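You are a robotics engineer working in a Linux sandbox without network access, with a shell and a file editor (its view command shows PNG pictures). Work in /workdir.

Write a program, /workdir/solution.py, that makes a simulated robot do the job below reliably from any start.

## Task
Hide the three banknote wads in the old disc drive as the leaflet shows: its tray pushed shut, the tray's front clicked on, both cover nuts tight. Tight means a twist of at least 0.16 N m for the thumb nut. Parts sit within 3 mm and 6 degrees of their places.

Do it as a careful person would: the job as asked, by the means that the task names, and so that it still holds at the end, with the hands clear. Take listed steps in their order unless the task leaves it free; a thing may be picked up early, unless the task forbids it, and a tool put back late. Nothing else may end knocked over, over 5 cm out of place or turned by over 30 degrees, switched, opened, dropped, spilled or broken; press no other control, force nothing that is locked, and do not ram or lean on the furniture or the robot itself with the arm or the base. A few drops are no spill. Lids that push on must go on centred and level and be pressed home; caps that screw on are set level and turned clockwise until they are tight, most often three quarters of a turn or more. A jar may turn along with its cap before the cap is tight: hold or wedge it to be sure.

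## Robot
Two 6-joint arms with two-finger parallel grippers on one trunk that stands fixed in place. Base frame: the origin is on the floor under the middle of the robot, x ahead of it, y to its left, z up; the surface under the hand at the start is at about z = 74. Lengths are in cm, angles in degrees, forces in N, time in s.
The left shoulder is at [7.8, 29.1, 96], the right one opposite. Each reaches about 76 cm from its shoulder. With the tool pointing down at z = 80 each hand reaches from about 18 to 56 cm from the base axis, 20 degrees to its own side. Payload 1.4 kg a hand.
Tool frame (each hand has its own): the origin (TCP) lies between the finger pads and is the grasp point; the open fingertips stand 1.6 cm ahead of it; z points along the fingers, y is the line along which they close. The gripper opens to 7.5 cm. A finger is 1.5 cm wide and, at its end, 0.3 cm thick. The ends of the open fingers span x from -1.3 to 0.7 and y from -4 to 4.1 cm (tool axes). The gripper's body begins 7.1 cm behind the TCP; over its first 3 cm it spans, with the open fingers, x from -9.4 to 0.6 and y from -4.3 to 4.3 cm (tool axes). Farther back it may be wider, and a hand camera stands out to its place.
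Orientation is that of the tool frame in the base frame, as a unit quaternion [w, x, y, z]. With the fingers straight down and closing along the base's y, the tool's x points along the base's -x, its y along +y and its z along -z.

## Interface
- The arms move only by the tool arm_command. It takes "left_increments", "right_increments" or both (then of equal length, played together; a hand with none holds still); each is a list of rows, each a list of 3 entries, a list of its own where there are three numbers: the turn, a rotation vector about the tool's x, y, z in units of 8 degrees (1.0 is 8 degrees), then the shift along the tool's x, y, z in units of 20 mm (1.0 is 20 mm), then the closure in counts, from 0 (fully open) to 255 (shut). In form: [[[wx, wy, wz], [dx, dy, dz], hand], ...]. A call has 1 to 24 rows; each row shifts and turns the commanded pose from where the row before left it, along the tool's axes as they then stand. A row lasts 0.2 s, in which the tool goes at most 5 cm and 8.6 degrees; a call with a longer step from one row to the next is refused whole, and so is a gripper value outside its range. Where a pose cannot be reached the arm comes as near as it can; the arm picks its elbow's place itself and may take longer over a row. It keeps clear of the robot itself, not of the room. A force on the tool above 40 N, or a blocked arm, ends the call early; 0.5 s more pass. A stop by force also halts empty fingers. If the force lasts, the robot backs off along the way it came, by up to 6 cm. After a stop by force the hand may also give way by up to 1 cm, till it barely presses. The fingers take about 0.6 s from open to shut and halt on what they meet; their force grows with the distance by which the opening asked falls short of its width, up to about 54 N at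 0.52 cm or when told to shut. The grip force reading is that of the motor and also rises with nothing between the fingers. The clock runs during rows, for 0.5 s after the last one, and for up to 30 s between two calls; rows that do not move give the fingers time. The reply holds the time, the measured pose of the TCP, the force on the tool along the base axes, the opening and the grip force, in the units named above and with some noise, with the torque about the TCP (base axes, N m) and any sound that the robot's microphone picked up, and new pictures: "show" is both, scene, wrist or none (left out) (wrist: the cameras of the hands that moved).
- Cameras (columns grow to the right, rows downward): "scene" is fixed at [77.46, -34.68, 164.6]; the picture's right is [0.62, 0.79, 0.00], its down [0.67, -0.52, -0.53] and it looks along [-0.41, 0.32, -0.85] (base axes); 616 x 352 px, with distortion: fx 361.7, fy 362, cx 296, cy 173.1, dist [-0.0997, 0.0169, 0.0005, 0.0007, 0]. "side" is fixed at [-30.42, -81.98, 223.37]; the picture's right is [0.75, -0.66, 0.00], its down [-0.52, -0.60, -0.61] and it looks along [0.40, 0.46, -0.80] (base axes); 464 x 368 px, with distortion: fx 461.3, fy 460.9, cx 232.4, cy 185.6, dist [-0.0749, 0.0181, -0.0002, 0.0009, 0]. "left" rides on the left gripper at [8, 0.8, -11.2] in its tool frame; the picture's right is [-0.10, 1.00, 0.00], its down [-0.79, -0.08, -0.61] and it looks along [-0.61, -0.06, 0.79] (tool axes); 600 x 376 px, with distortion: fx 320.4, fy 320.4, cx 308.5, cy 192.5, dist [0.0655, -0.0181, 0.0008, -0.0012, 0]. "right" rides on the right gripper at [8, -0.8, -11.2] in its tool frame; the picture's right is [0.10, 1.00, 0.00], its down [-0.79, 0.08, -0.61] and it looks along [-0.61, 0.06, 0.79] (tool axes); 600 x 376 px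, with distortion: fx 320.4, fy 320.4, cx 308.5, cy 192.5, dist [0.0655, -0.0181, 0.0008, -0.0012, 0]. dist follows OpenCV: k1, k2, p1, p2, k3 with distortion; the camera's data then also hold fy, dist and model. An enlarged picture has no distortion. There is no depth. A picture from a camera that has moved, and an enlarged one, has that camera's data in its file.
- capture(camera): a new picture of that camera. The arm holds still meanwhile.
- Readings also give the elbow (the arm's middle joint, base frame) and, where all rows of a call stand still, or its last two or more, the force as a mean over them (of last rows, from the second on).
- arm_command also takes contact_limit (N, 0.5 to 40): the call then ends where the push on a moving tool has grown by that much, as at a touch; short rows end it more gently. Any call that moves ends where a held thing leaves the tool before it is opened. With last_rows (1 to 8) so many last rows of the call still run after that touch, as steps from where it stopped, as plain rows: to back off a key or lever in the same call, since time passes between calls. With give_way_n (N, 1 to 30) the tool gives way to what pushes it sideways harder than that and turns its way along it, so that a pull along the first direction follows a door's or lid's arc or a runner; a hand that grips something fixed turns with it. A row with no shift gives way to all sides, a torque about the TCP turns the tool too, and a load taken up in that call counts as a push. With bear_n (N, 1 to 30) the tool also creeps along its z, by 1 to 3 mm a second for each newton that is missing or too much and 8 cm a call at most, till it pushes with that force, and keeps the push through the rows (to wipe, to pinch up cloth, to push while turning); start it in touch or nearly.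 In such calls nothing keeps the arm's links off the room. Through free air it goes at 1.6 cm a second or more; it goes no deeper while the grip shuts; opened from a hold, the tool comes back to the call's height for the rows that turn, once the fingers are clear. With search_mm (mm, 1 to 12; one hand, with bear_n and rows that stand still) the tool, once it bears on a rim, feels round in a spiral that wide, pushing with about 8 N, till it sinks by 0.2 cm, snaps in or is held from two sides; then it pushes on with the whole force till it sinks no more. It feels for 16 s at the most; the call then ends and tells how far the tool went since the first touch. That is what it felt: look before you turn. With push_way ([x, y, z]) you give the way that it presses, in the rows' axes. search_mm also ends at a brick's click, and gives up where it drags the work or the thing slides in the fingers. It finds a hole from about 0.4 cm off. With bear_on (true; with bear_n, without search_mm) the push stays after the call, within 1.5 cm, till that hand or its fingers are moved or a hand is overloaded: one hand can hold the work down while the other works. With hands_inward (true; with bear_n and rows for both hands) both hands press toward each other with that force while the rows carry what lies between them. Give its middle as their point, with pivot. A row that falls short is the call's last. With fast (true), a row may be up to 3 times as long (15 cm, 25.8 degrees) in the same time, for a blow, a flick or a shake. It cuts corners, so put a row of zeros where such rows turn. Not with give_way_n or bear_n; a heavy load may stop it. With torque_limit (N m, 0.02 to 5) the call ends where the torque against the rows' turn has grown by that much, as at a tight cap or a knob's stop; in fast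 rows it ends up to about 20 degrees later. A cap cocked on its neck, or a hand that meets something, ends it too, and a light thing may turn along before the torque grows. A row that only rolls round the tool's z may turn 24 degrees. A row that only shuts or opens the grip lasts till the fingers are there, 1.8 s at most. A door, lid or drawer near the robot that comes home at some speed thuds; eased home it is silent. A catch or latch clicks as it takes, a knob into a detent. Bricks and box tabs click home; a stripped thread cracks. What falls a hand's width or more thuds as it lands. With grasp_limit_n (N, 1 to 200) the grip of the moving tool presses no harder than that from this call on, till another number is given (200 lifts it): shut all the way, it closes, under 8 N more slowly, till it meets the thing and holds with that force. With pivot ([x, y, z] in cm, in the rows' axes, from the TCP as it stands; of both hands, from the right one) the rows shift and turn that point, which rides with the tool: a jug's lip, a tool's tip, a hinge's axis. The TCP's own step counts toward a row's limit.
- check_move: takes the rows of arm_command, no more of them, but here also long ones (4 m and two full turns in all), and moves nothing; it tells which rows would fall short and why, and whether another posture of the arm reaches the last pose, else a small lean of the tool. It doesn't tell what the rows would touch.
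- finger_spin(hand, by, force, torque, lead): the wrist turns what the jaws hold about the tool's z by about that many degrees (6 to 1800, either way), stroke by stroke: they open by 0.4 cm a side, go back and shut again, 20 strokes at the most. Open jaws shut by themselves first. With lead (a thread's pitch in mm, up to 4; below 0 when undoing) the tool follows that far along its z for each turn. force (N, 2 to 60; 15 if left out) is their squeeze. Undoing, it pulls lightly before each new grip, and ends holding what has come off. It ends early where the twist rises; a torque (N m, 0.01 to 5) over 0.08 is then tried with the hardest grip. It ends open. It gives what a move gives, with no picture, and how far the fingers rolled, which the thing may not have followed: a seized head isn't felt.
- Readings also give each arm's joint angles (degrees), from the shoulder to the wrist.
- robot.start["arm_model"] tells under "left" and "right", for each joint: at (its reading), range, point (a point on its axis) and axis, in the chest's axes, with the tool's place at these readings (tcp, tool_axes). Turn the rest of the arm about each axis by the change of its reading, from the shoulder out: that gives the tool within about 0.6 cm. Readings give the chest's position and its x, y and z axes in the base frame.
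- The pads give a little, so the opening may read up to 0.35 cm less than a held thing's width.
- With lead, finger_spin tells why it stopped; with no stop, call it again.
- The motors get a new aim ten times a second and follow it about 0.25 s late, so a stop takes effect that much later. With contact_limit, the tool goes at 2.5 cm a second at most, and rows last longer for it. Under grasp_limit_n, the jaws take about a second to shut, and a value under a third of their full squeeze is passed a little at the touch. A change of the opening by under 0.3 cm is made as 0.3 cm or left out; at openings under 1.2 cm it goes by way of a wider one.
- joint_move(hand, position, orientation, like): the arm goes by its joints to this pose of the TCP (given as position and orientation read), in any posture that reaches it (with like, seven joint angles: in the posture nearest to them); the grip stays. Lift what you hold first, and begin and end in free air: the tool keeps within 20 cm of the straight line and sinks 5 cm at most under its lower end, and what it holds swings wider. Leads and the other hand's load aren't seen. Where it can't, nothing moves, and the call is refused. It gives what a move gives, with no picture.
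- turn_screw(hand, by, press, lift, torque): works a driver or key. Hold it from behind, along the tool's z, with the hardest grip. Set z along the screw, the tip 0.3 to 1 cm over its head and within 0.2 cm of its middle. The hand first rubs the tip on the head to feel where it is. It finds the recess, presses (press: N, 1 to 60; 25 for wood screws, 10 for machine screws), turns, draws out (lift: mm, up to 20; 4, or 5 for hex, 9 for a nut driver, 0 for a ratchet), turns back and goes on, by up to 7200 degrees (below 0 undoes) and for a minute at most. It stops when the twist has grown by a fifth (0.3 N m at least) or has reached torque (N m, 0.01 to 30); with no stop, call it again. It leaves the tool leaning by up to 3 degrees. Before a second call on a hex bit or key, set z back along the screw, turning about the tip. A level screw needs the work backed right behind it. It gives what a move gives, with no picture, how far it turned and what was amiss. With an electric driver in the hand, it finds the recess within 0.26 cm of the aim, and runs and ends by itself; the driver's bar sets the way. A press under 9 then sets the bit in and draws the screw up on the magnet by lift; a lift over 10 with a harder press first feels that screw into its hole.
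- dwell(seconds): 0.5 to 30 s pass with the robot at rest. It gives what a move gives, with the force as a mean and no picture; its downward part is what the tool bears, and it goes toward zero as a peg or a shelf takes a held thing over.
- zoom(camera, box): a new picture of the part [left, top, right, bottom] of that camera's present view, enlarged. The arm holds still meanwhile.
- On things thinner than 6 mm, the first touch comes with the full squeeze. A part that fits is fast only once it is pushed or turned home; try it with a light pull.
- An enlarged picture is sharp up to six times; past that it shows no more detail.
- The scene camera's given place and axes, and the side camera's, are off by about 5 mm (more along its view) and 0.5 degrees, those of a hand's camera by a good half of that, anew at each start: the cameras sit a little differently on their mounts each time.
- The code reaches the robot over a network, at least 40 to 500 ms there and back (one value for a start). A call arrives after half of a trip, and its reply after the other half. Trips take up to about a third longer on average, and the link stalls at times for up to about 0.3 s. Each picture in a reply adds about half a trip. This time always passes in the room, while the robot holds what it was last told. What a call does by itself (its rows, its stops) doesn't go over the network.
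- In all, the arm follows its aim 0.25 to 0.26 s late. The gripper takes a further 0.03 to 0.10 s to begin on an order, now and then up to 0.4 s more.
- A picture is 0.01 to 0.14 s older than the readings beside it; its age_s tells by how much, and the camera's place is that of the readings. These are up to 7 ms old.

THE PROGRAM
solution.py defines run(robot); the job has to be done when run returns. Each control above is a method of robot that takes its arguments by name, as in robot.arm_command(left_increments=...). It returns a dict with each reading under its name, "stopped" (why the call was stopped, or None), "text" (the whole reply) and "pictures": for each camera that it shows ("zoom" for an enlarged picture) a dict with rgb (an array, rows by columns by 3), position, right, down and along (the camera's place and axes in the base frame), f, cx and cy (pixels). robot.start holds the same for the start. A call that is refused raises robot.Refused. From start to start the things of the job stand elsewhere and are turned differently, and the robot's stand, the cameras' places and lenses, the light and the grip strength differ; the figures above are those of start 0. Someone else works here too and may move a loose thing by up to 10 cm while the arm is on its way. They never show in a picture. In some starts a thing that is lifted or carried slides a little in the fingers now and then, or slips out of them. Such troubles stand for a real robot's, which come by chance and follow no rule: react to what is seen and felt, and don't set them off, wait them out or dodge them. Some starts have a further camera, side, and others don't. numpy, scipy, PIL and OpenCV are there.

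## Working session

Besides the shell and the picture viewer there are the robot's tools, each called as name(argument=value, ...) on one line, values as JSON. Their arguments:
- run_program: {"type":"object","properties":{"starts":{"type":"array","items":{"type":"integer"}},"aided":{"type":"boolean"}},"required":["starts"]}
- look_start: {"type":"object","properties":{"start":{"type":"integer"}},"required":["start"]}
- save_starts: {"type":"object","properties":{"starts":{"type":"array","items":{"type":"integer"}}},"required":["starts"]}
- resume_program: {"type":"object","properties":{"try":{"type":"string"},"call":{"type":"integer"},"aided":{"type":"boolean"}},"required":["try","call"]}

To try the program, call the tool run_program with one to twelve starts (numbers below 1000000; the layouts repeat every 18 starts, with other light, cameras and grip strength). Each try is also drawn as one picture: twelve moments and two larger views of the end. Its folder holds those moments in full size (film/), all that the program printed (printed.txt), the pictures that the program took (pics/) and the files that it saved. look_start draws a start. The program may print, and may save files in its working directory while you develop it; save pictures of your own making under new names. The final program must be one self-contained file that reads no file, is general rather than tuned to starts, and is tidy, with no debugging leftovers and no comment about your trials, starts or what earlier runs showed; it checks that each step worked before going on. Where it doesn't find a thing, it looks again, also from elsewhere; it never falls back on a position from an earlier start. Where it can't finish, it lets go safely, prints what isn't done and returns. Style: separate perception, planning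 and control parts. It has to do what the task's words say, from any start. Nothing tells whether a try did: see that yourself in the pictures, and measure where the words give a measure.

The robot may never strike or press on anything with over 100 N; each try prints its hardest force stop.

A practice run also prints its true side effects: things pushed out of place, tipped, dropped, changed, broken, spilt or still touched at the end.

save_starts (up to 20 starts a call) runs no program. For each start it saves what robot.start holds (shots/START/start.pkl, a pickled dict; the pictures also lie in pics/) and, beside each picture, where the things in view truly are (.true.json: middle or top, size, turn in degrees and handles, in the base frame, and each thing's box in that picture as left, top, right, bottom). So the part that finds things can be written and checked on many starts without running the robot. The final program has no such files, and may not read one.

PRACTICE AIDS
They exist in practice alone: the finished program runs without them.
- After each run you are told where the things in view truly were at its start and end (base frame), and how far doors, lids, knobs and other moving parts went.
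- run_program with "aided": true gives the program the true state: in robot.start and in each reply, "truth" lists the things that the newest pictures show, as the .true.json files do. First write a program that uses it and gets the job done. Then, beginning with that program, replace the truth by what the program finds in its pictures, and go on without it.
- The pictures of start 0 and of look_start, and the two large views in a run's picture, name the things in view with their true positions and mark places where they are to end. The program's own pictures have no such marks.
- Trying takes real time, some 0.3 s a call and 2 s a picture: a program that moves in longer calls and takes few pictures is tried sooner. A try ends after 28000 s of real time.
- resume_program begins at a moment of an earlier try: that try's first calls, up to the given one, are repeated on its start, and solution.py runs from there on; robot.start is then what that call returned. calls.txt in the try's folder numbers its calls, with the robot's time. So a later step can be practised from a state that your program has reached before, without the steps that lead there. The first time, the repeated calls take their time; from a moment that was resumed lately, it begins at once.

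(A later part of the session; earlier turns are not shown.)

View /workdir/v/a.png

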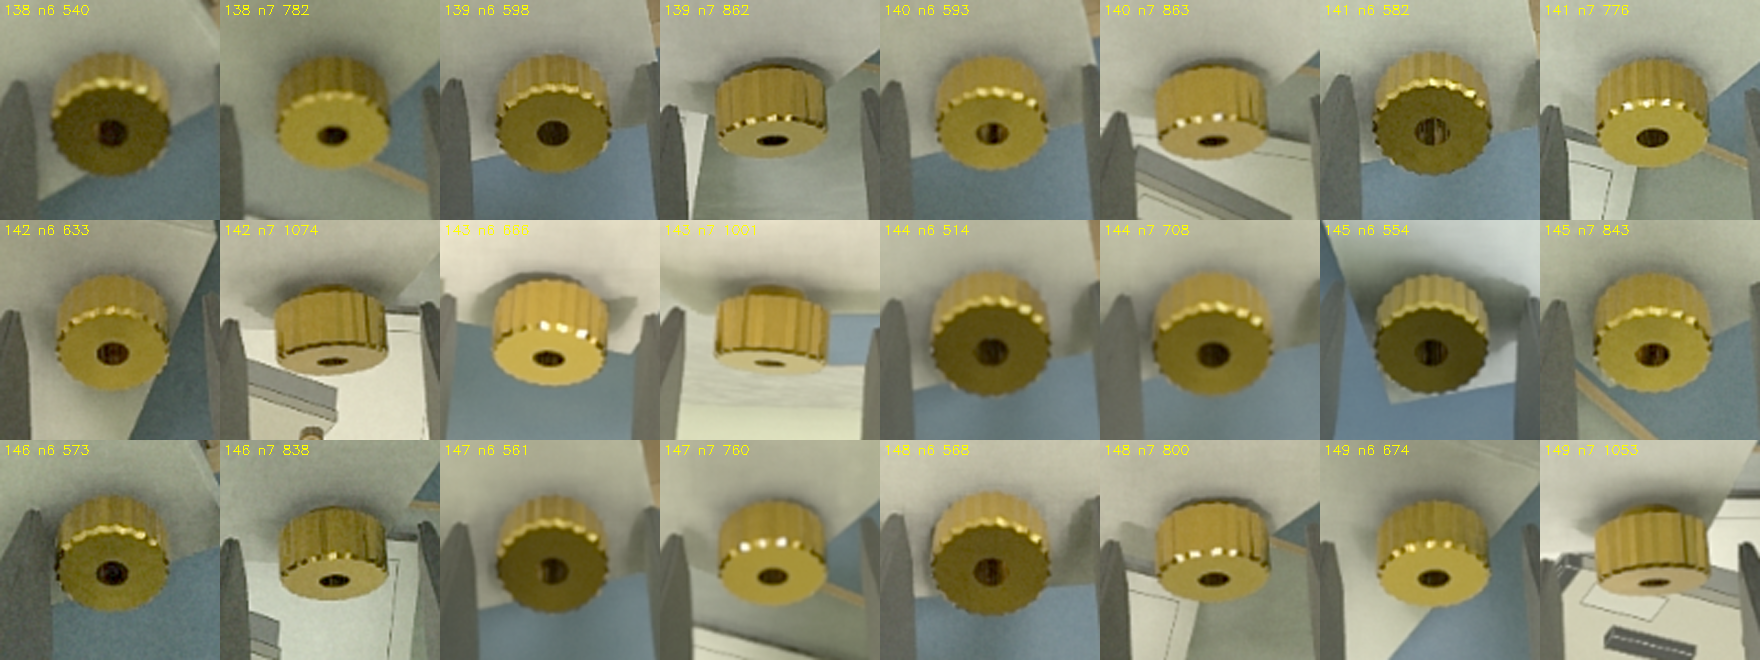

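```bash
cd /workdir; cat src/c_models.py | sed -n 1,170p; sed -n 1,60p src/g_plan.py
```

```text
def brackets(y, half, arm, thickness, z, colour):
    """Four corner brackets round a pocket with these half sizes."""
    boxes = []
    for a, b in CORNERS:
        inner, outer = np.array(half) * (a, b), np.add(half, thickness) * (a, b)
        boxes.append(((inner[0], outer[0]), (y + inner[1] - b * arm, y + outer[1]), z, colour))
        boxes.append(((inner[0] - a * arm, inner[0]), (y + inner[1], y + outer[1]), z, colour))
    return boxes


def wall(x, y):
    return [(x, y, (0, 4.08), STEEL), (x, y, (4.08, 4.1), BRIGHT)]


def wad(height, colour):
    """A stack of notes: shaded sides under a brighter top note."""
    x, y = (-3.24, 3.24), (-2.54, 2.54)
    return Shape([(x, y, (0, height - 0.02), np.multiply(colour, (0.62, 0.72, 0.62))), (x, y, (height - 0.02, height), colour)])


TABLE_TOP, BOARD_THICKNESS, STAND_HEIGHT = 74.0, 0.8, 0.6
BOARD_X, BOARD_Y = (-18.45, 11.36), (-42.92, 36.92)
POCKETS, PINS, STUDS = (-4.4, 2.6), [(-4.8, 6.6), (4.8, -7.8)], [(-5.2, 8.7), (5.2, 8.7)]
THREAD_LENGTH, THREAD_PITCH, CLICK_TRAVEL = 0.6, 0.1, 0.21
TRAY_TRAVEL, TRAY_MIDDLE, TRAY_FACE = 12.5, -3.11, -10.0

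BOARD = Shape([(BOARD_X, BOARD_Y, (-BOARD_THICKNESS, -0.02), WOOD),
               (np.add(BOARD_X, (0.57, -0.57)), np.add(BOARD_Y, (0.57, -0.57)), (-0.1, 0), BLUE),
               *(((a * 7.39, a * 8.16), (b * 8.1, b * 10.1), (0, 0.73), WOOD) for a, b in CORNERS),
               *(((a * 5.39, a * 8.16), (b * 10.1, b * 10.86), (0, 0.73), WOOD) for a, b in CORNERS)])
DRIVE = Shape([((-7.3, 7.3), (-10, 10), (0, 0.22), STEEL), *wall((-7.3, 7.3), (9.7, 10)),
               *(box for a in SIDES for box in wall((a * 7.01, a * 7.3), (-10, 10))),
               *(((a * 6.21, a * 7.01), (-9.95, 4.18), (2.43, 2.7), BLACK) for a in SIDES),
               *(box for y in POCKETS for box in brackets(y, (3.35, 2.66), 1.2, 0.24, (0.22, 0.77), BLACK))],
              [*((a * 4.8, y, 0.475, (0.22, 1.48), BLACK) for a in SIDES for y in (-7.8, 6.6)),
               *((x, y, r, z, BLACK) for x, y in PINS for r, z in ((0.26, (1.48, 1.8)), (0.13, (1.8, 2.05)))),
               *((x, y, 0.65, (0.22, 4.17), BLACK) for x, y in STUDS),
               *((x, y, r, z, BRIGHT) for x, y in STUDS for r, z in ((0.3, (4.17, 4.9)), (0.18, (4.9, 5.1))))])
TRAY = Shape([((-6.38, 6.38), (TRAY_FACE, 3.78), (2.7, 3.6), BLACK),
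              ((-4, 4), (-10.9, TRAY_FACE), (2.8, 3.01), BLACK)],
             [(a * 3.0, -10.57, 0.205, (3.01, 3.76), BLACK) for a in SIDES], [(0, TRAY_MIDDLE, 6.1, (2.95, 3.6))])
TRAY_BED = Shape(brackets(TRAY_MIDDLE, (3.35, 2.65), 0.98, 0.2, (3.0, 3.33), BLACK),
                 [(0, TRAY_MIDDLE, 5.6, (2.97, 3.0), BEIGE)])
THICK_WAD, SLIM_WAD = wad(1.07, NOTE_GREEN), wad(0.58, NOTE_YELLOW)
CARD = Shape([((-5.6, 5.6), (-8, 8), (0, 0.17), GREEN),
              *(((a * 0.8, a * 2.8), (-a * 3.81, -a * 5.81), (0.17, 0.33), BLACK) for a in SIDES),
              *(((a * 3.53, a * 4.19), (a * 3.04, a * 5.59), (0.17, 0.56), WHITE) for a in SIDES)],
             [(0, 0, 1.4, (0.17, 1.1), GREEN), (0, 0, 1.4, (1.1, 1.12), BRIGHT)],
             [(a * 4.8, -a * 7.2, 0.3, (0, 0.17)) for a in SIDES])
COVER = Shape([((-7.56, 7.56), (-10.12, 10.12), (1.2, 1.4), BEIGE), ((-0.91, 0.91), (-4.04, 4.29), (1.4, 2.58), BLACK),
               *(((a * 7.35, a * 7.56), (-10.12, 10.12), (0, 1.2), BEIGE) for a in SIDES),
               ((-7.56, 7.56), (9.91, 10.12), (0, 1.2), BEIGE)],
              bores=[(x, 8.59, 0.41, (1.2, 1.4)) for x, _ in STUDS])
FRONT = Shape([((0.45, 0.6), (-7.15, 7.15), (-0.76, 0.76), BLACK), ((-0.6, 0.45), (-4.12, 4.12), (-0.4, 0.76), BLACK),
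               *(((-0.6, 0.45), (a * 4.12, a * 7.15), (-0.76, 0.76), BLACK) for a in SIDES),
               ((0.6, 0.61), (-6, 6), (-0.11, 0.11), BRIGHT)],
              [(-0.1, a * 3.0, 0.27, z, HOLE) for a in SIDES for z in ((-0.405, -0.4), (0.76, 0.765))])
NUT = Shape(cylinders=[(0, 0, 0.62, (0, 0.4), BRASS), (0, 0, 1.16, (0.4, 1.39), BRASS),
                       (0, 0, 0.35, (-0.01, 0), BLACK), (0, 0, 0.33, (1.46, 1.47), BLACK)])
UPRIGHT, UPSIDE_DOWN = pose((0, 0, 0.76)), pose((0, 0, 0.76), turn(y=180))
FACE_UP, FACE_DOWN = pose((0, 0, 0.6), turn(y=-90)), pose((0, 0, 0.6), turn(y=90))
NUT_MIDDLE = np.array([0, 0, 0.9])
ON_COLLAR, ON_RIM, ON_HEAD = np.eye(4), pose((-0.9, 0, 1.16), turn(y=90)), pose((0, 0, 1.47), turn(y=180))
GROUND = Shape([((-300, 300), (-300, 300), (-1.0, -0.9), BLUE)])

# A finger in tool axes, with y counted outward from its pad: its outline seen from the hand's camera, and
# cross sections given as z, front x, back x and thickness.
FINGER_OUTLINE = np.array([(0.7, 2.42, -5.4), (0.68, 0.74, -1.35), (0.64, 0.27, 1.4), (0.64, 0, 1.4),
                           (-0.46, 0, 1.4), (-1.72, 0, 0.01), (-2.55, 0.06, -0.9), (-4.12, 0.17, -2.7)])
FINGER_SECTIONS = np.array([(1.53, 0.64, -0.46, 0.27), (-1.35, 0.68, -2.95, 0.74), (-5.4, 0.7, -7.2, 2.42),
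                            (-7.1, 0.7, -9.4, 3.0)])
HAND_POINTS = np.vstack([grid((-9.4, -4.4, 0.6), (-4.3, 0, 4.3), (-7.1, -10.1)),
                         grid((6.0,), (-3, 0, 3), (-12.5,)), grid((10.0,), (-3, 0, 3), (-9.5, -12.5))])
HAND_OUTLINE = np.vstack([grid((0.6,), (-4, 4), (1.5,)), grid((-8, -4.4, 0.6), (-5.9, 5.9), (-4, -10)),
                          grid((9.6,), (-3, 3), (-10.5, -12.5))])
PAD_MIDDLE, CAMERA_PLACE = np.array([0.0, 0.0, 1.1]), np.array([8.0, 0.0, -11.2])
WIDEST = 7.49


def finger_points(opening, side, heights):
    """Corners of one finger's cross sections at these places along the tool."""
    front, back, thickness = (np.interp(-heights, -FINGER_SECTIONS[:, 0], column) for column in FINGER_SECTIONS.T[1:])
    return np.vstack([np.c_[back + (front - back) * share, side * (opening / 2 + thickness * out), heights]
                      for share in (0, 0.5, 1) for out in (0, 1)])


def gripper_points(opening):
    heights = np.r_[FINGER_SECTIONS[0, 0] - np.arange(10) * 0.5, -4.2, -5.4]
    return np.vstack([*(finger_points(opening, side, heights) for side in SIDES), HAND_POINTS])


def room_from_trunk(tools):
    """How far a hand at these poses (base frame) stays from the robot's bench and from the arms' columns on it."""
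    x, y, z = np.moveaxis(tools[:, :3, :3] @ HAND_OUTLINE.T + tools[:, :3, 3:], 1, 0)
    return np.minimum(np.maximum(x - 17.3, z - 85.5), np.maximum(np.hypot(x - 6, abs(y) - 30) - 6.6, z - 103.3)).min(1)


class Kinematics:
    """One arm: a turning base, three parallel joints and two wrist joints whose axes cross."""

    def __init__(self, model, chest):
        self.used = [k for k, (low, high) in enumerate(model["range"]) if high > low]
        self.limits = np.array(model["range"])[self.used]
        self.zero = np.array(model["at"])[self.used]
        self.axes = unit(np.array(model["axis"])[self.used]) @ chest[:3, :3].T
        self.points = apply(chest, np.array(model["point"])[self.used])
        self.tool = chest @ pose(model["tcp"], Rotation.from_matrix(np.transpose(model["tool_axes"])).as_matrix())
        straight = np.r_[self.zero[:4], self.limits[4].mean(), self.zero[5]]
        (self.tool, self.axes, self.points), self.zero = self.chain(straight), straight
        self.wrist = self.points[5] + self.axes[5] * ((self.points[4] - self.points[5]) @ self.axes[5])
        self.out = np.cross(self.axes[1], UP)
        links = np.diff(np.vstack([self.points[:4], self.wrist]), axis=0)
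        self.links = links @ self.out - 1j * links[:, 2]
        self.straight_elbow = self.zero[2] - np.degrees(np.angle(self.links[2] / self.links[1]))

    def chain(self, joints):
        """The tool's pose, the joints' axes and a point on each, for one posture or an array of them."""
        angles = np.radians(joints - self.zero)
        turns = Rotation.from_rotvec((self.axes * angles[..., None]).reshape(-1, 3)).as_matrix()
        links = np.zeros((*angles.shape, 4, 4))
        links[..., :3, :3], links[..., 3, 3] = turns.reshape(*angles.shape, 3, 3), 1
        links[..., :3, 3] = self.points - np.einsum("...ij,...j->...i", links[..., :3, :3], self.points)
        for k in range(1, 6):
            links[..., k, :, :] = links[..., k - 1, :, :] @ links[..., k, :, :]
        axes, points = (np.einsum("...ij,...j->...i", links[..., :3, :3], v) for v in (self.axes, self.points))
        return links[..., 5, :, :] @ self.tool, axes, points + links[..., :3, 3]

    def forward(self, joints):
        return self.chain(joints)[0]

    def jacobian(self, joints):
        """The tool's twist, along its own axes, for one degree of each joint."""
        tool, axes, points = self.chain(joints)
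        return np.vstack([tool[:3, :3].T @ np.radians(np.cross(axes, tool[:3, 3] - points)).T, tool[:3, :3].T @ axes.T])

    def solve(self, tool, bend=0.0):
        """Joint angles for one tool pose or an array of them. Rather than bend the elbow less, the arm falls short."""
        motion = tool.reshape(-1, 4, 4) @ inverse(self.tool)
        wrist = motion[:, :3, :3] @ self.wrist + motion[:, :3, 3] - self.points[0]
        base = np.arctan2(wrist @ np.cross(self.axes[0], self.out), wrist @ self.out)
        frame = self.axes[[4, 1, 5]]
        rest = Rotation.from_rotvec(-base[:, None] * self.axes[0]).as_matrix() @ motion[:, :3, :3]
        pitch, swing, roll = Rotation.from_matrix(frame @ rest @ frame.T).as_euler("YXZ").T
        offset, upper, fore, hand = self.links
        span = np.hypot(wrist[:, 0], wrist[:, 1]) - 1j * wrist[:, 2] - offset - hand * np.exp(1j * pitch)
        cosine = (abs(span) ** 2 - abs(upper) ** 2 - abs(fore) ** 2) / (2 * abs(upper * fore))
        elbow = np.arccos(np.clip(cosine, -1, np.cos(np.radians(bend)))) - np.angle(fore / upper)
        shoulder = np.angle(span / (upper + fore * np.exp(1j * elbow)))
        joints = self.zero + np.degrees(np.c_[base, shoulder, elbow, pitch - shoulder - elbow, swing, roll])
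        middle = self.limits.mean(1)
        return (middle + wrap(joints - middle)).reshape(*tool.shape[:-2], 6)

    def room(self, joints):
        """How far, in degrees, the postures are from each joint's limit or from a straight elbow."""
        low = np.where(np.arange(6) == 2, self.straight_elbow + 14, self.limits[:, 0])
        return np.minimum(joints - low, self.limits[:, 1] - joints)

    def weight_torques(self, joints):
        """Rough torques (N m) of the links' weights about the joints."""
        tool, axes, points = self.chain(joints)
        masses = ((1, 1.2, points[..., 1:3, :].mean(-2)), (2, 1.0, points[..., 2:4, :].mean(-2)),
                  (3, 0.4, points[..., 3, :]), (5, 1.0, tool[..., :3, :] @ (-4.4, 0, -13, 1)))
        return sum(0.0981 * mass * (np.cross(centre[..., None, :] - points, -UP) * axes).sum(-1) * (np.arange(6) <= link)
                   for link, mass, centre in masses)


# ======================================================================================================================
# Planning
# ======================================================================================================================

COMFORT = np.array([10, 10, 35, 8, 10, 12, 8])
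PITCHES, COVER_PITCHES = np.arange(-10, 51, 5), np.arange(-20, 46, 5)
BLINDING_PITCH = 35  # beyond this lean, a held cover hides the drive from the hand's camera
TIPPING_PITCHES = (-28, 43)
FIRST_TURN, TIGHT = -48, 0.16


def front_holds(rest, places):
    """Holds from above on the tray front as it lies in this way, at these places along it."""
    width, _, height = np.ptp(apply(rest, FRONT.corners), axis=0)
    return [(inverse(rest) @ flat_pose(0, y, height - 0.76, yaw), width) for y in places for yaw in (90, 270)]


def make_parts():
    """The loose parts in the leaflet's order."""
    def holds(height, widths, step=90):
        return [(flat_pose(0, 0, height, yaw), widths[yaw // 90 % len(widths)]) for yaw in range(0, 360, step)]

    on_stand = (pose((0, 0, STAND_HEIGHT)),)
    nut_rests = (ON_COLLAR, ON_HEAD, *(flat_pose(0, 0, 0, yaw) @ ON_RIM for yaw in range(0, 360, 30)))
    on_handle = [(flat_pose(0, y, 1.6, yaw), 1.82) for y in (0, -2.6, 2.6) for yaw in (90, 270)]
    return [*(Part("thick wad", THICK_WAD, pose((0, y, 0.22)), holds(0.2, (5.08, 6.48)), 15, [(0, 0, 2.2), (0, 0, 0.85)])
              for y in POCKETS),
            Part("circuit card", CARD, pose((0, -0.6, 1.46)), holds(0.35, (2.8,), 30), 25,
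                 [(0, 0.3, 2.8), (0, 0.25, 1.0), (0, 0, 0.95)], on_stand),
            Part("slim wad", SLIM_WAD, pose((0, TRAY_MIDDLE, 3.0)), holds(0.12, (5.08, 6.48)), 15,
                 [(0, 0, 2.0), (0, 0, 0.6)], on_stand),
            Part("tray front", FRONT, flat_pose(0, -10.66, 3.4, -90), front_holds(UPRIGHT, (0,)), 25,
                 [(0, -0.4, 2.3), (0, -0.25, 0.8), (0, 0, 0.75)], (UPRIGHT, FACE_UP, FACE_DOWN, UPSIDE_DOWN), 360),
            Part("cover", COVER, pose((0, 0.15, 2.96)), on_handle, 50, [(-6, 0, 3.2), (0, 0, 3.0), (0, 0, 1.5)], symmetry=360),
            *(Part("thumb nut", NUT, pose((x, y, 4.38)), holds(0.35, (2.3,), 30), 60, [(0, 0, 2.2), (0, 0, 1.25)], nut_rests, 0)
              for x, y in STUDS)]


def pitched(pitch):
    """The tool leaning by pitch toward +x, with the pads' middle over the origin and its lowest point at height 0."""
    R = turn(y=-pitch) @ DOWN
    lowest = (finger_points(0, 1, FINGER_SECTIONS[:1, 0]) @ R.T)[:, 2].min()
    return pose((-(R @ PAD_MIDDLE)[0], 0, -lowest), R)


def strain(arm, tools):
    """A cost for each tool pose that grows toward the arm's limits, the trunk, the other arm and barred postures."""
    shape, tools = np.shape(tools)[:-2], np.reshape(tools, (-1, 4, 4))
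    joints = arm.filter.joints(tools)
    room = np.c_[arm.kinematics.room(joints), 3 * room_from_trunk(arm.kinematics.forward(joints))]
    cost = (np.maximum(0, 1 - room / COMFORT) ** 2).sum(-1) * 4 + np.where(room.min(-1) < 2, np.inf, 0)
    cost += sum(5 * np.exp(-((joints - posture) ** 2).sum(-1) / 25 ** 2) for posture in arm.barred)
    across = -np.sign(arm.kinematics.points[0, 1]) * apply(inverse(arm.filter.base), tools[:, :3, 3])[:, 1]
    return (cost + (np.maximum(0, across - 8) / 6) ** 2).reshape(shape)


class Grasp:
    """A way for one arm to hold a part: the tool's pose in the part and the width between the pads."""
```

```bash
cd /workdir; awk '$1>=224 && $1<=256' runs/049_start142/log.txt | grep -v round_up | cut -c1-200; echo; awk '$1>=214 && $1<=246' runs/049_start146/log.txt | grep -v round_up | cut -c1-200; grep -h 'find (View.* \(slim wad\|circuit card\) .*5.50 -> True' runs/*/log.txt | sed 's/.*) \(slim\|circuit\)/\1/' | cut -c1-130
```

```text
 224        look right 0.50 [ 0.    0.01 -0.02  0.03  0.02 -0.  ] card:0.00/10 wad*:0.83/75[-10.81 -32.90 3.29 y0.2 t0.6]
 224      pick  -> True (12) 
 224    fetch  -> [0.00 -3.11 3.00 y-0.0 t0.0] (12) 
 224    insert slim wad [0.00 -3.11 3.00 y-0.0 t0.0] 0.17
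 224      line_up slim wad [0.00 -3.11 3.00 y-0.0 t0.0]
 225        STOPPED stopped in row 9 (right hand): the held thing left the tool; the commanded pose is now the measured one
 225  regroup 
 227  seat slim wad
 227    fetch slim wad
 227      recover slim wad
 227        view_from [[ -8.04 -37.52   0.  ] [ -8.04 -11.52   0.  ] [  0.63 -37.52   0.  ] [  0.63 -11.52   0.  ]] [-13.36 -24.52  24.14] None
 230          look right 0.60 [ 0.08 -0.02  0.02  0.15 -0.17 -0.18] 
 230        view_from  -> View (3) 
 230        find (View) slim wad Scene (-3.71 -24.52) (14 21) 5.50 -> True (0) ('[-6.16 -27.80 -0.04 y-0.1 t0.4]', array([ 0.24, -0.49], dtype=float32))
 230      transfer slim wad -> (<right p20 h-0 w5.08> [0.00 -3.11 3.00 y-0.0 t0.0] True) (0) 
 230      pick slim wad <right p20 h-0 w5.08>
 232        look right 0.70 [ 0.02  0.04 -0.01  0.11 -0.    0.01] wad:0.00/1 wad:0.90/105[-6.16 -27.85 -0.07 y-0.2 t0.4]
 234        look right 0.67 [-0.01  0.01 -0.01  0.04  0.04  0.  ] card:0.01/11 wad:0.96/92[-6.16 -27.83 -0.09 y-0.1 t0.6] nut:0.69/5
 236        settle [-6.55 -27.83 3.48 y-0.1 t159.4] 0.15 -> None (1) [ 0.07  0.09  0.04  0.19  0.16 -0.4 ]
 238        look right 0.66 [-0.02  0.03 -0.03  0.    0.07  0.07] card:0.01/13 wad:0.94/91[-6.15 -27.85 -0.10 y-0.1 t0.6]
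 242        settle [-6.55 -27.85 1.68 y-0.1 t159.4] 0.09 2.00 -> None (4) [ 0.01 -0.04  0.03  0.13  0.06  0.17]
 243        shut 15 -> None (1) (5.02, 13.4)
 245        look right 0.49 [ 0.04 -0.04  0.   -0.04 -0.05 -0.08] wad:0.00/2 card:0.00/11 wad*:0.79/75[-6.14 -27.83 2.38 y-0.2 t0.5] nut:0.49/3
 245      pick  -> True (15) 
 245    fetch  -> [0.00 -3.11 3.00 y-0.0 t0.0] (18) 
 245    insert slim wad [0.00 -3.11 3.00 y-0.0 t0.0] 0.17
 245      line_up slim wad [0.00 -3.11 3.00 y-0.0 t0.0]
 247        look right 0.77 [ 0.   -0.    0.03  0.04 -0.01  0.09] card:0.66/41 wad*:0.53/75[-0.12 -3.20 6.06 y0.2 t0.3] cover:0.71/13
 248        settle [-0.38 -3.10 6.76 y-0.1 t160.0] 0.15 4.12 3 -> None (1) [-0.03 -0.11 -0.27 -0.22  0.03 -0.26]
 249        look right 0.75 [ 0.14 -0.23  0.01 -0.09 -0.09 -0.27] card:0.69/40 wad*:0.76/75[0.03 -3.07 5.22 y-0.0 t0.2] cover:0.70/11
 250        settle [-0.39 -3.10 5.36 y-0.1 t160.1] 0.15 4.12 3 -> None (1) [ 0.03 -0.05 -0.27 -0.04 -0.17 -0.1 ]
 251        look right 0.75 [-0.04  0.04 -0.03  0.06  0.08  0.05] card:0.67/30 wad*:0.75/75[-0.13 -3.16 3.76 y-0.0 t0.4] cover:0.72/8
 256        settle [-0.40 -3.10 5.36 y-0.1 t160.2] 0.06 4.12 -> None (5) [ 0.03  0.   -0.1   0.04 -0.13 -0.09]

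 214        look right 0.72 [-0.01  0.02 -0.02  0.04  0.03  0.05] wad*:0.88/78[-11.21 -33.00 3.20 y0.3 t0.2] nut:0.74/12
 214      pick  -> True (11) 
 214    fetch  -> [0.00 -3.11 3.00 y-0.0 t0.0] (11) 
 214    insert slim wad [0.00 -3.11 3.00 y-0.0 t0.0] 0.17
 214      line_up slim wad [0.00 -3.11 3.00 y-0.0 t0.0]
 215        STOPPED stopped in row 9 (right hand): the held thing left the tool; the commanded pose is now the measured one
 215  regroup 
 217  seat slim wad
 217    fetch slim wad
 217      recover slim wad
 217        view_from [[ -7.25 -35.36   0.  ] [ -7.25  -9.36   0.  ] [  1.42 -35.36   0.  ] [  1.42  -9.36   0.  ]] [-12.57 -22.36  24.14] None
 220          look right 0.69 [ 0.09  0.01  0.05  0.09 -0.2  -0.07] 
 220        view_from  -> View (3) 
 220        find (View) slim wad Scene (-2.92 -22.36) (14 21) 5.50 -> False (0) ('[-2.92 -22.36 7.01 y0.5 t0.1]', array([ 0.23, -0.49], dtype=float32))
 220        view_from [[ -8.33 -42.     0.  ] [ -8.33 -10.     0.  ] [  2.33 -42.     0.  ] [  2.33 -10.     0.  ]] [-14.88 -26.    29.71] None
 222          look right 0.69 [-0.04  0.06 -0.02  0.13  0.14  0.09] 
 222        view_from  -> View (2) 
 222        find (View) slim wad Scene (-3.00 -26.00) (14 21) 5.50 -> True (0) ('[-5.53 -26.94 0.22 y-0.2 t0.0]', array([ 0.23, -0.49], dtype=float32))
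 222      transfer slim wad -> (<right p5 h-0 w5.08> [0.00 -3.11 3.00 y-0.0 t0.0] True) (0) 
 222      pick slim wad <right p5 h-0 w5.08>
 224        look right 0.69 [ 0.06  0.01 -0.02  0.05 -0.1  -0.11] wad:0.86/105[-5.47 -26.99 -0.01 y-0.1 t0.1]
 226        look right 0.76 [-0.03 -0.01  0.    0.01  0.07 -0.  ] wad:0.90/106[-5.44 -26.96 -0.09 y-0.1 t0.0]
 228        settle [-5.54 -26.96 3.41 y-0.1 t175.0] 0.15 -> None (1) [ 0.11 -0.08  0.1  -0.08 -0.36 -0.1 ]
 230        look right 0.78 [ 0.01  0.03 -0.    0.01  0.01  0.01] wad:0.91/106[-5.46 -26.98 -0.12 y-0.1 t0.0]
 232        settle [-5.56 -26.98 1.58 y-0.1 t175.0] 0.09 2.00 -> None (2) [ 0.07 -0.04 -0.03 -0.09 -0.37 -0.07]
 233        shut 15 -> None (1) (5.02, 13.3)
 235        look right 0.51 [ 0.04 -0.03 -0.   -0.05 -0.09 -0.09] wad*:0.86/76[-5.23 -26.82 2.44 y-0.1 t0.5]
 235      pick  -> True (13) 
 235    fetch  -> [0.00 -3.11 3.00 y-0.0 t0.0] (18) 
 235    insert slim wad [0.00 -3.11 3.00 y-0.0 t0.0] 0.17
 235      line_up slim wad [0.00 -3.11 3.00 y-0.0 t0.0]
 237        look right 0.85 [ 0.05 -0.16  0.06 -0.21 -0.06  0.06] card:0.73/46 wad*:0.76/77[-0.02 -3.11 6.38 y0.5 t0.5] cover:0.85/25
 238        settle [-0.08 -3.11 6.69 y0.0 t175.3] 0.15 4.12 3 -> None (1) [-0.08  0.01 -0.21 -0.14 -0.06  0.05]
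 239        look right 0.82 [ 0.03  0.04  0.05  0.01 -0.11  0.  ] card:0.75/45 wad*:0.79/77[-0.01 -3.07 5.30 y0.1 t0.1] cover:0.79/14
 241        settle [-0.07 -3.11 5.29 y0.0 t175.4] 0.15 4.12 3 -> None (2) [ 0.06  0.02  0.07  0.32 -0.46  0.04]
 242        look right 0.82 [-0.06  0.02 -0.01 -0.05  0.1   0.08] card:0.76/43 wad*:0.74/78[-0.06 -3.08 3.52 y0.0 t0.5] cover:0.52/12
 246      lower [-0.07 -3.11 4.59 y0.0 t175.3] 4.12 -> -0.04 (4) [-0.04  0.02  0.04  0.37 -0.06 -0.03]
 246    insert  -> True (11) 
 246    release slim wad [0.00 -3.11 3.00 y-0.0 t0.0]
circuit card Scene (1.55 -3.30) (14 21) 5.50 -> True (0) ('[3.69 -10.11 3.93 y0.1 t4.0]', array([-0.43, -0.54], dtype=float32))
slim wad Scene (-0.61 -18.05) (14 21) 5.50 -> True (0) ('[-2.03 -21.62 0.17 y-1.3 t0.0]', array([ 0.25, -0.49], dtype=float32))
slim wad Scene (-1.52 -21.17) (14 21) 5.50 -> True (0) ('[-3.59 -24.75 0.15 y3.2 t0.0]', array([ 0.23, -0.49], dtype=float32))
circuit card Scene (4.69 -14.65) (14 21) 5.50 -> True (0) ('[5.21 -20.85 3.66 y0.6 t5.4]', array([-0.42, -0.59], dtype=float32))
slim wad Scene (-2.29 -21.29) (14 21) 5.50 -> True (0) ('[-4.81 -25.73 0.38 y0.4 t0.0]', array([ 0.24, -0.48], dtype=float32))
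circuit card Scene (2.36 -5.91) (14 21) 5.50 -> True (0) ('[3.91 -11.79 3.93 y0.2 t3.9]', array([-0.44, -0.58], dtype=float32))
slim wad Scene (0.04 -2.81) (14 21) 5.50 -> True (0) ('[2.54 -5.93 3.48 y-9.7 t6.5]', array([ 0.22, -0.51], dtype=float32))
circuit card Scene (4.64 -30.31) (14 21) 5.50 -> True (0) ('[3.65 -33.50 0.74 y1.6 t0.0]', array([-0.28, -0.47], dtype=float32))
circuit card Scene (4.21 -33.63) (14 21) 5.50 -> True (0) ('[4.06 -33.56 0.72 y-1.3 t0.1]', array([-0.42, -0.59], dtype=float32))
circuit card Scene (4.48 -33.73) (14 21) 5.50 -> True (0) ('[4.15 -33.58 0.71 y-2.2 t0.0]', array([-0.42, -0.59], dtype=float32))
circuit card Scene (5.54 -20.33) (14 21) 5.50 -> True (0) ('[5.14 -26.79 2.55 y-175.1 t19.2]', array([-0.44, -0.59], dtype=float32
circuit card Scene (0.24 -0.37) (14 21) 5.50 -> True (0) ('[0.03 -0.55 1.40 y0.1 t0.0]', array([-0.4 , -0.51], dtype=float32))
slim wad Scene (-1.11 -17.96) (14 21) 5.50 -> True (0) ('[-2.88 -22.82 -0.00 y0.2 t0.4]', array([ 0.23, -0.51], dtype=float32))
slim wad Scene (-10.19 -33.02) (14 21) 5.50 -> True (0) ('[-11.10 -32.89 0.81 y0.2 t0.0]', array([ 0.22, -0.5 ], dtype=float32))
slim wad Scene (-2.65 -22.73) (14 21) 5.50 -> True (0) ('[-4.51 -26.08 0.12 y0.1 t0.0]', array([ 0.22, -0.5 ], dtype=float32))
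slim wad Scene (-9.00 -26.00) (14 21) 5.50 -> True (0) ('[-10.61 -32.51 0.98 y-0.2 t0.0]', array([ 0.22, -0.47], dtype=float32))
circuit card Scene (4.40 -33.70) (14 21) 5.50 -> True (0) ('[4.20 -33.51 0.59 y-1.5 t0.0]', array([-0.4 , -0.55], dtype=float32))
slim wad Scene (-9.00 -26.00) (14 21) 5.50 -> True (0) ('[-10.91 -32.83 1.01 y-0.5 t0.0]', array([ 0.31, -0.43], dtype=float32))
circuit card Scene (4.04 -33.50) (14 21) 5.50 -> True (0) ('[4.07 -33.47 0.66 y0.1 t0.0]', array([-0.4 , -0.57], dtype=float32))
circuit card Scene (3.00 -26.00) (14 21) 5.50 -> True (0) ('[3.60 -32.59 0.64 y1.5 t0.0]', array([-0.46, -0.61], dtype=float32))
slim wad Scene (-9.00 -26.00) (14 21) 5.50 -> True (0) ('[-10.77 -32.40 0.76 y1.5 t1.0]', array([ 0.3 , -0.42], dtype=float32))
slim wad Scene (-3.71 -24.52) (14 21) 5.50 -> True (0) ('[-6.16 -27.80 -0.04 y-0.1 t0.4]', array([ 0.24, -0.49], dtype=float32))
slim wad Scene (-3.00 -26.00) (14 21) 5.50 -> True (0) ('[-5.53 -26.94 0.22 y-0.2 t0.0]', array([ 0.23, -0.49], dtype=float32))
```

```bash
cd /workdir; grep -n 'rests\|rest_at\|origin\|levelled' src/g_plan.py src/i_job.py | cut -c1-190; sed -n 60,313p src/g_plan.py
```

```text
src/g_plan.py:25:    nut_rests = (ON_COLLAR, ON_HEAD, *(flat_pose(0, 0, 0, yaw) @ ON_RIM for yaw in range(0, 360, 30)))
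src/g_plan.py:36:            *(Part("thumb nut", NUT, pose((x, y, 4.38)), holds(0.35, (2.3,), 30), 60, [(0, 0, 2.2), (0, 0, 1.25)], nut_rests, 0)
src/g_plan.py:41:    """The tool leaning by pitch toward +x, with the pads' middle over the origin and its lowest point at height 0."""
src/g_plan.py:185:        rest = pose(R=part.rest_at(inverse(part.grasp.frame))[:3, :3])
src/g_plan.py:187:        places = [place @ rest for place in self.bare_places(part, range(0, 360, 30))] or [part.origin]
src/g_plan.py:211:        rest, pitches = front.rest_at(front.pose), np.arange(-10, 31, 10)
src/g_plan.py:253:        rest, following = (ON_HEAD, ON_RIM) if nut.rest_at(nut.pose) is ON_HEAD else (ON_RIM, ON_COLLAR)
src/i_job.py:156:            part.origin = part.pose
src/i_job.py:306:            if part.rest_at(part.pose) is not part.rests[0]:

    def __init__(self, arm, frame, width, pitch):
        self.arm, self.frame, self.width, self.pitch = arm, frame, width, pitch
        self.tool = frame @ pitched(pitch)
        self.cost = (pitch / 28) ** 2 + 0.3 * (width > 6) + 0.3 * abs(frame[1, 3])
        self.wide, self.loose = min(WIDEST, width + 1.5), min(WIDEST, width + 0.8)

    def fits(self, opening):
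        return abs(opening + 0.1 - self.width) < 0.4

    def is_free(self, scene, part, place, opening):
        """Whether the gripper has room with the part at this place; its tips may come near the floor."""
        points = apply(place @ self.tool, gripper_points(opening))
        low = points[:, 2] < points[:, 2].min() + 0.7
        return scene.clearance(points[low], part) > -0.05 and scene.clearance(points[~low], part) > 0.25

    def gets_round(self, scene, part, place):
        """Whether the fingers have room to go round the part at this place, if need be opened less wide."""
        if not self.is_free(scene, part, place, self.wide):
            self.wide = self.loose
        return self.is_free(scene, part, place, self.wide)


class TippingGrasp(Grasp):
    """A grasp that leans so far that the hand has to keep off whatever lies beneath it."""

    def is_free(self, scene, part, place, opening):
        points = apply(place @ self.tool, gripper_points(opening))
        points = points[np.linalg.norm(points[:, :2] - place[:2, 3], axis=1) > 4.5]
        points = (points[:, None] + grid(steps(1.5, 1.5), steps(1.5, 1.5), [-0.3])).reshape(-1, 3)
        return super().is_free(scene, part, place, opening) and (points[:, 2] > scene.surface(points[:, :2], part)).all()


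class Planner:
    """Chooses grasps, resting places, viewpoints and routes."""

    def __init__(self, arms, scene):
        self.arms, self.scene = arms, scene

    def grasps(self, holds, pitches=PITCHES):
        return [Grasp(arm, frame, width, pitch) for arm in self.arms for frame, width in holds for pitch in pitches]

    def grasps_on(self, part):
        if part.shape is not COVER:
            return self.grasps(part.holds)
        grasps = self.grasps(part.holds, COVER_PITCHES)
        for grasp in grasps:
            grasp.cost += 3 * (grasp.pitch > BLINDING_PITCH)
        return grasps

    def costs(self, grasps, places):
        """What each grasp costs with the part at each of these places."""
        costs = np.tile([grasp.cost for grasp in grasps], (len(places), 1))
        for arm in self.arms:
            own = [k for k, grasp in enumerate(grasps) if grasp.arm is arm]
            tools = np.array(places)[:, None] @ np.array([grasps[k].tool for k in own]).reshape(-1, 4, 4)
            costs[:, own] += strain(arm, tools) + np.where(np.isinf(strain(arm, raised(tools, 6))), np.inf, 0)
        return costs

    def leg(self, part, grasps, start, ends, lift=0.0, twist=0.0, onward=0.0):
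        """The cheapest way to carry a part from start to one of ends in one grasp: cost, grasp and end.

        The fingers let go lift above the end, after a twist about the vertical. A held part needs no start.
        onward is what each end costs afterwards.
        """
        stations = [ends, np.array(ends) @ flat_pose(0, 0, 0, twist)] + [[start]] * (start is not None)
        costs = sum(self.costs(grasps, places) for places in stations) / 2 + np.reshape(onward, (-1, 1))
        for end, k in zip(*np.unravel_index(np.argsort(costs, axis=None), costs.shape)):
            grasp = grasps[k]
            if np.isinf(costs[end, k]):
                break
            if ((start is None or grasp.gets_round(self.scene, part, start))
                    and grasp.is_free(self.scene, part, raised(ends[end], lift), grasp.loose)):
                return costs[end, k], grasp, ends[end]
        return np.inf, None, None

    def bare_places(self, part, yaws):
        """Some hundreds of places, all over the board, where the part could lie with room round it."""
        margin, step = (1.2, 1) if part.shape is COVER else (2.0, 2)
        cells = grid(np.arange(-30.0, 30), np.arange(-55.0, 55))
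        bare = (abs(self.scene.surface(cells, part)) < 0.05).reshape(60, 110)
        half = abs(part.shape.corners).max(0)
        footprint = grid(*(np.linspace(-r, r, int(2 * r) + 2) for r in half[:2] + margin), [0])
        places = []
        for x, y, yaw in grid(np.arange(-15.0, 9, step), np.arange(-39.0, 34, step), yaws):
            row, column = np.round(apply(flat_pose(x + 30, y + 55, 0, yaw), footprint)[:, :2]).astype(int).T
            if bare[row.clip(0, 59), column.clip(0, 109)].all():
                places.append(flat_pose(x, y, 0, yaw))
        return [places[k] for k in np.random.default_rng(0).permutation(len(places))[:300]]

    def transfer(self, part):
        """The next carry toward a part's goal: a grasp, and the goal or a place on the board to change the grasp."""
        grasps, goals = self.grasps_on(part), part.goals(yaw_of(part.pose))
        ending = self.ending(part)
        cost, grasp, place = self.leg(part, grasps, part.pose, goals, *ending)
        if cost > 3:
            rest = pose((0, 0, -part.shape.corners[:, 2].min()))
            stops = [stop @ rest for stop in self.bare_places(part, range(0, 360, 30) if part.symmetry else (0,))]
            there = self.costs(grasps, stops) / 2 if stops else np.zeros((0, len(grasps)))
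            totals = 2 + ((there + self.costs(grasps, [part.pose]) / 2).min(1)
                          + (there + self.costs(grasps, goals).min(0)).min(1))
            for k in np.argsort(totals)[:8]:
                if totals[k] < cost:
                    first, second = self.leg(part, grasps, part.pose, [stops[k]]), self.leg(part, grasps, stops[k], goals, *ending)
                    if first[1] is not None and second[0] + 1 < cost:
                        return first[1], stops[k], False
        return grasp, place, True

    @staticmethod
    def still_suits(part, place):
        """Whether a held part, as it has come to sit in the fingers, can still be put at this place."""
        tools = raised(place, 1) @ np.array([part.grasp.tool, inverse(part.pose)])
        meant, actual = strain(part.holder, tools)
        return actual < meant + 0.8 and np.linalg.norm(twist_between(*tools)[3:]) < 15 and not part.is_unsure()

    def goal_in_hand(self, part):
        """The goal that a held part can be taken to in its present grasp, or None."""
        goals = [goal for goal in part.goals(yaw_of(part.holder.tool @ part.pose)) if self.still_suits(part, goal)]
        if tilt_of(part.grasp.frame) > 45 or not goals:
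            return None
        cost, _, goal = self.leg(part, [part.grasp], None, goals, *self.ending(part))
        return goal if cost < 10 else None

    def place_aside(self, part):
        """A place on the board where a held part can be laid down, if need be the one it came from."""
        rest = pose(R=part.rest_at(inverse(part.grasp.frame))[:3, :3])
        rest = raised(rest, -apply(rest, part.shape.corners)[:, 2].min())
        places = [place @ rest for place in self.bare_places(part, range(0, 360, 30))] or [part.origin]
        grasps = self.grasps_on(part)
        onward = (self.costs(grasps, places) / 2 + self.costs(grasps, part.goals()).min(0)).min(1)
        return self.leg(part, [part.grasp], None, places, onward=np.minimum(onward, 8))[2]

    @staticmethod
    def ending(part):
        return 0.4 * (part.shape is FRONT), FIRST_TURN * (part.shape is NUT)

    def poke(self, places, headings):
        """The best way to touch these places, one after the other, with shut fingers."""
        grasps = self.grasps([(flat_pose(0, 0, 0, heading), 0.0) for heading in headings])
        return grasps[self.costs(grasps, places).sum(0).argmin()]

    def turn_over(self, front):
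        """How to give the lying front a quarter turn: two hands' grasps, and its place in the air as it changes hands.

        Where it lies too awkwardly for that, only a grasp to lay it elsewhere is returned.
        """
        def costs(grasps):
            tools = in_base[:, None] @ np.array([grasp.tool for grasp in grasps])
            outward = -tools[..., 1, 2] * [np.sign(grasp.arm.kinematics.points[0, 1]) for grasp in grasps]
            return np.where((outward > 0.35) & (tools[..., 2, 2] < -0.45), self.costs(grasps, places), np.inf)

        rest, pitches = front.rest_at(front.pose), np.arange(-10, 31, 10)
        gives = [grasp for grasp in self.grasps(front_holds(rest, (-5.3, 5.3)), pitches)
                 if grasp.gets_round(self.scene, front, front.pose)]
        takes = self.grasps(front_holds(FACE_UP if rest is UPSIDE_DOWN else UPRIGHT, (0,)), pitches)
        in_base = np.array([flat_pose(x, y, 87, yaw) @ pose(R=turn(y=tilt) @ rest[:3, :3]) for x, y, yaw, tilt
                            in grid((28, 34, 40), (-6, 0, 6), np.arange(0, 360, 15), (-52, -38, 38, 52))])
        places = self.arms[0].filter.base @ in_base
        if gives:
            totals = (costs(gives) + self.costs(gives, [front.pose]))[:, :, None] + costs(takes)[:, None]
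            for row, k, m in zip(*np.unravel_index(np.argsort(totals, axis=None)[:3000], totals.shape)):
                if np.isfinite(totals[row, k, m]) and self.can_meet((gives[k], takes[m]), places[row]):
                    return gives[k], takes[m], places[row]
        grasps = self.grasps(front_holds(rest, (0, -2.7, 2.7, -5.3, 5.3)))
        return self.leg(front, grasps, front.pose, [raised(front.pose, 5)])[1], None, None

    def can_meet(self, grasps, place):
        """Whether two hands have room to come at a part in this place, and to draw back from it."""
        first, second = (apply(place @ grasp.tool, gripper_points(grasp.wide + 1)) for grasp in grasps)
        return (grasps[0].arm is not grasps[1].arm and np.linalg.norm(first[:, None] - second, axis=2).min() > 2
                and all(strain(grasp.arm, place @ grasp.tool @ pose((0, 0, -10))) < 4 for grasp in grasps)
                and self.scene.clearance(np.vstack([first, second])) > 1.9)

    def tipping_grasps(self, rest):
        """Grasps on a nut on its head or rim that lean far one way at first and far the other way once it is tipped."""
        return [TippingGrasp(arm, inverse(rest) @ flat_pose(0, 0, 0.15 if rest is ON_HEAD else 0.5, heading), 2.3, pitch)
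                for arm in self.arms for heading, pitch in zip((0, 180), TIPPING_PITCHES)]

    def tip_over(self, nut):
        """How to tip a nut from its head to its rim, or on to its collar; if it lies too awkwardly, how to move it.

        Returns its pose turned to suit the grasp, the grasp, the pose to let it go in and the one it then rocks to.
        """
        def onward(rest):
            if rest is ON_COLLAR:
                return self.costs(self.grasps_on(nut), floors).min(1)
            grasps = self.tipping_grasps(rest)
            return [min((cost for cost, grasp in zip(costs, grasps)
                         if cost < 20 and grasp.is_free(self.scene, nut, place, grasp.wide)), default=np.inf)
                    for place, costs in zip(floors @ rest, self.costs(grasps, floors @ rest))]

        floors, options = np.array(self.bare_places(nut, range(0, 360, 30))[:120]), []
        floors = floors[np.linalg.norm((floors - nut.pose)[:, :2, 3], axis=1) > 2]
        rest, following = (ON_HEAD, ON_RIM) if nut.rest_at(nut.pose) is ON_HEAD else (ON_RIM, ON_COLLAR)
        tipped = pose(R=turn(y=-np.ptp(TIPPING_PITCHES))) @ rest
        tipped = raised(tipped, -apply(tipped, NUT.points)[:, 2].min())
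        tipped = shifted(tipped, (apply(following, NUT_MIDDLE) - apply(tipped, NUT_MIDDLE)) * (1, 1, 0))
        plain = self.grasps([(grasp.frame, grasp.width) for grasp in self.tipping_grasps(rest)[:2]])
        for grasps, end, after, extra in ((self.tipping_grasps(rest), tipped, following, 0), (plain, rest, rest, 10)):
            later = onward(after)
            for spin in range(0, 360 if rest is ON_HEAD else 1, 30):
                start = nut.pose @ flat_pose(0, 0, 0, spin)
                cost, grasp, place = self.leg(nut, grasps, start, floors @ end, onward=later)
                if grasp is not None:
                    options.append((cost + extra, start, grasp, place, place @ inverse(end) @ after))
        return min(options, key=lambda option: option[0])[1:] if options else None

    def stroke(self, nut):
        """A grasp on a nut that stands on its stud, the heading to start from and how far to turn in one go."""
        grasps, headings = self.grasps(nut.holds[:1]), np.arange(180, -181, -10)
        places = [nut.goal @ flat_pose(0, 0, 0, heading) for heading in headings]
        costs = self.costs(grasps, places)
        for row, k in zip(*np.nonzero(np.isfinite(costs))):
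            if not grasps[k].is_free(self.scene, nut, places[row], grasps[k].wide):
                costs[row, k] = np.inf
        cost, first, count, k = min((costs[first:first + count + 1, k].max() + 20 / count, first, count, k)
                                    for first in range(len(headings) - 3) for k in range(len(grasps))
                                    for count in range(3, min(16, len(headings) - first)))
        return (grasps[k], headings[first], 10 * count) if np.isfinite(cost) else (None, None, None)

    def viewpoint(self, points, eye, arms=None):
        """An arm and a tool pose with its camera at eye, from which these points are seen clear of the fingers."""
        angles = grid(np.arange(-165, 180, 15), np.arange(-20, 51, 7), (-24, -12, 0, 12, 24))
        tools = np.array([pose(eye, turn(z=yaw) @ turn(y=-pitch) @ turn(x=roll) @ DOWN) @ pose(-CAMERA_PLACE)
                          for yaw, pitch, roll in angles])
        x, y, z = np.moveaxis((np.array(points) - eye) @ tools[:, :3, :3], -1, 0)
        ahead, aside = np.degrees(np.arctan2(-x, z)), np.degrees(np.arctan2(y, np.hypot(x, z)))
        hidden = (np.maximum(0, abs(ahead - 21) - 9) / 3) ** 2 + (np.maximum(0, abs(aside) - 28) / 4) ** 2
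        costs = hidden.mean(1) + ((angles[:, 1:] / 35) ** 2).sum(1)
        options = [(cost, arm, tool) for arm in arms or self.arms for cost, tool in zip(costs + strain(arm, tools), tools)]
        for cost, arm, tool in sorted(options, key=lambda option: option[0]):
            if cost < 15 and self.scene.clearance(apply(tool, gripper_points(WIDEST))) > 1.5:
                return arm, tool
        return None, None

    def route(self, arm, target, load=None):
        """Tool poses to target that keep the gripper and its load above all that stands between."""
        points = gripper_points(arm.opening)
        if load is not None:
            points = np.vstack([points, load.body().corners()])
        start = arm.tool
        sweep = np.vstack([apply(tool, points)[:, :2] for tool in (start, target)])
        height = max(body.corners()[:, 2].max() for body in self.scene.near(sweep, 4, load) + [Body(COVER)]) + 1.5

        def clear(tool):
            return raised(tool, max(0.0, height - apply(tool, points)[:, 2].min()))

        for _ in range(5):
            first, last = arm.filter.joints(np.array([clear(start), clear(target)]))
            across = [clear(arm.filter.tool(joints)) for joints in np.linspace(first, last, int(abs(last - first).max() / 4) + 2)]
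            if room_from_trunk(arm.kinematics.forward(arm.filter.joints(np.array(across)))).min() > 0.6:
                break
            height += 2.5
        return line(start, across[0]) + across[1:] + line(across[-1], target)
```

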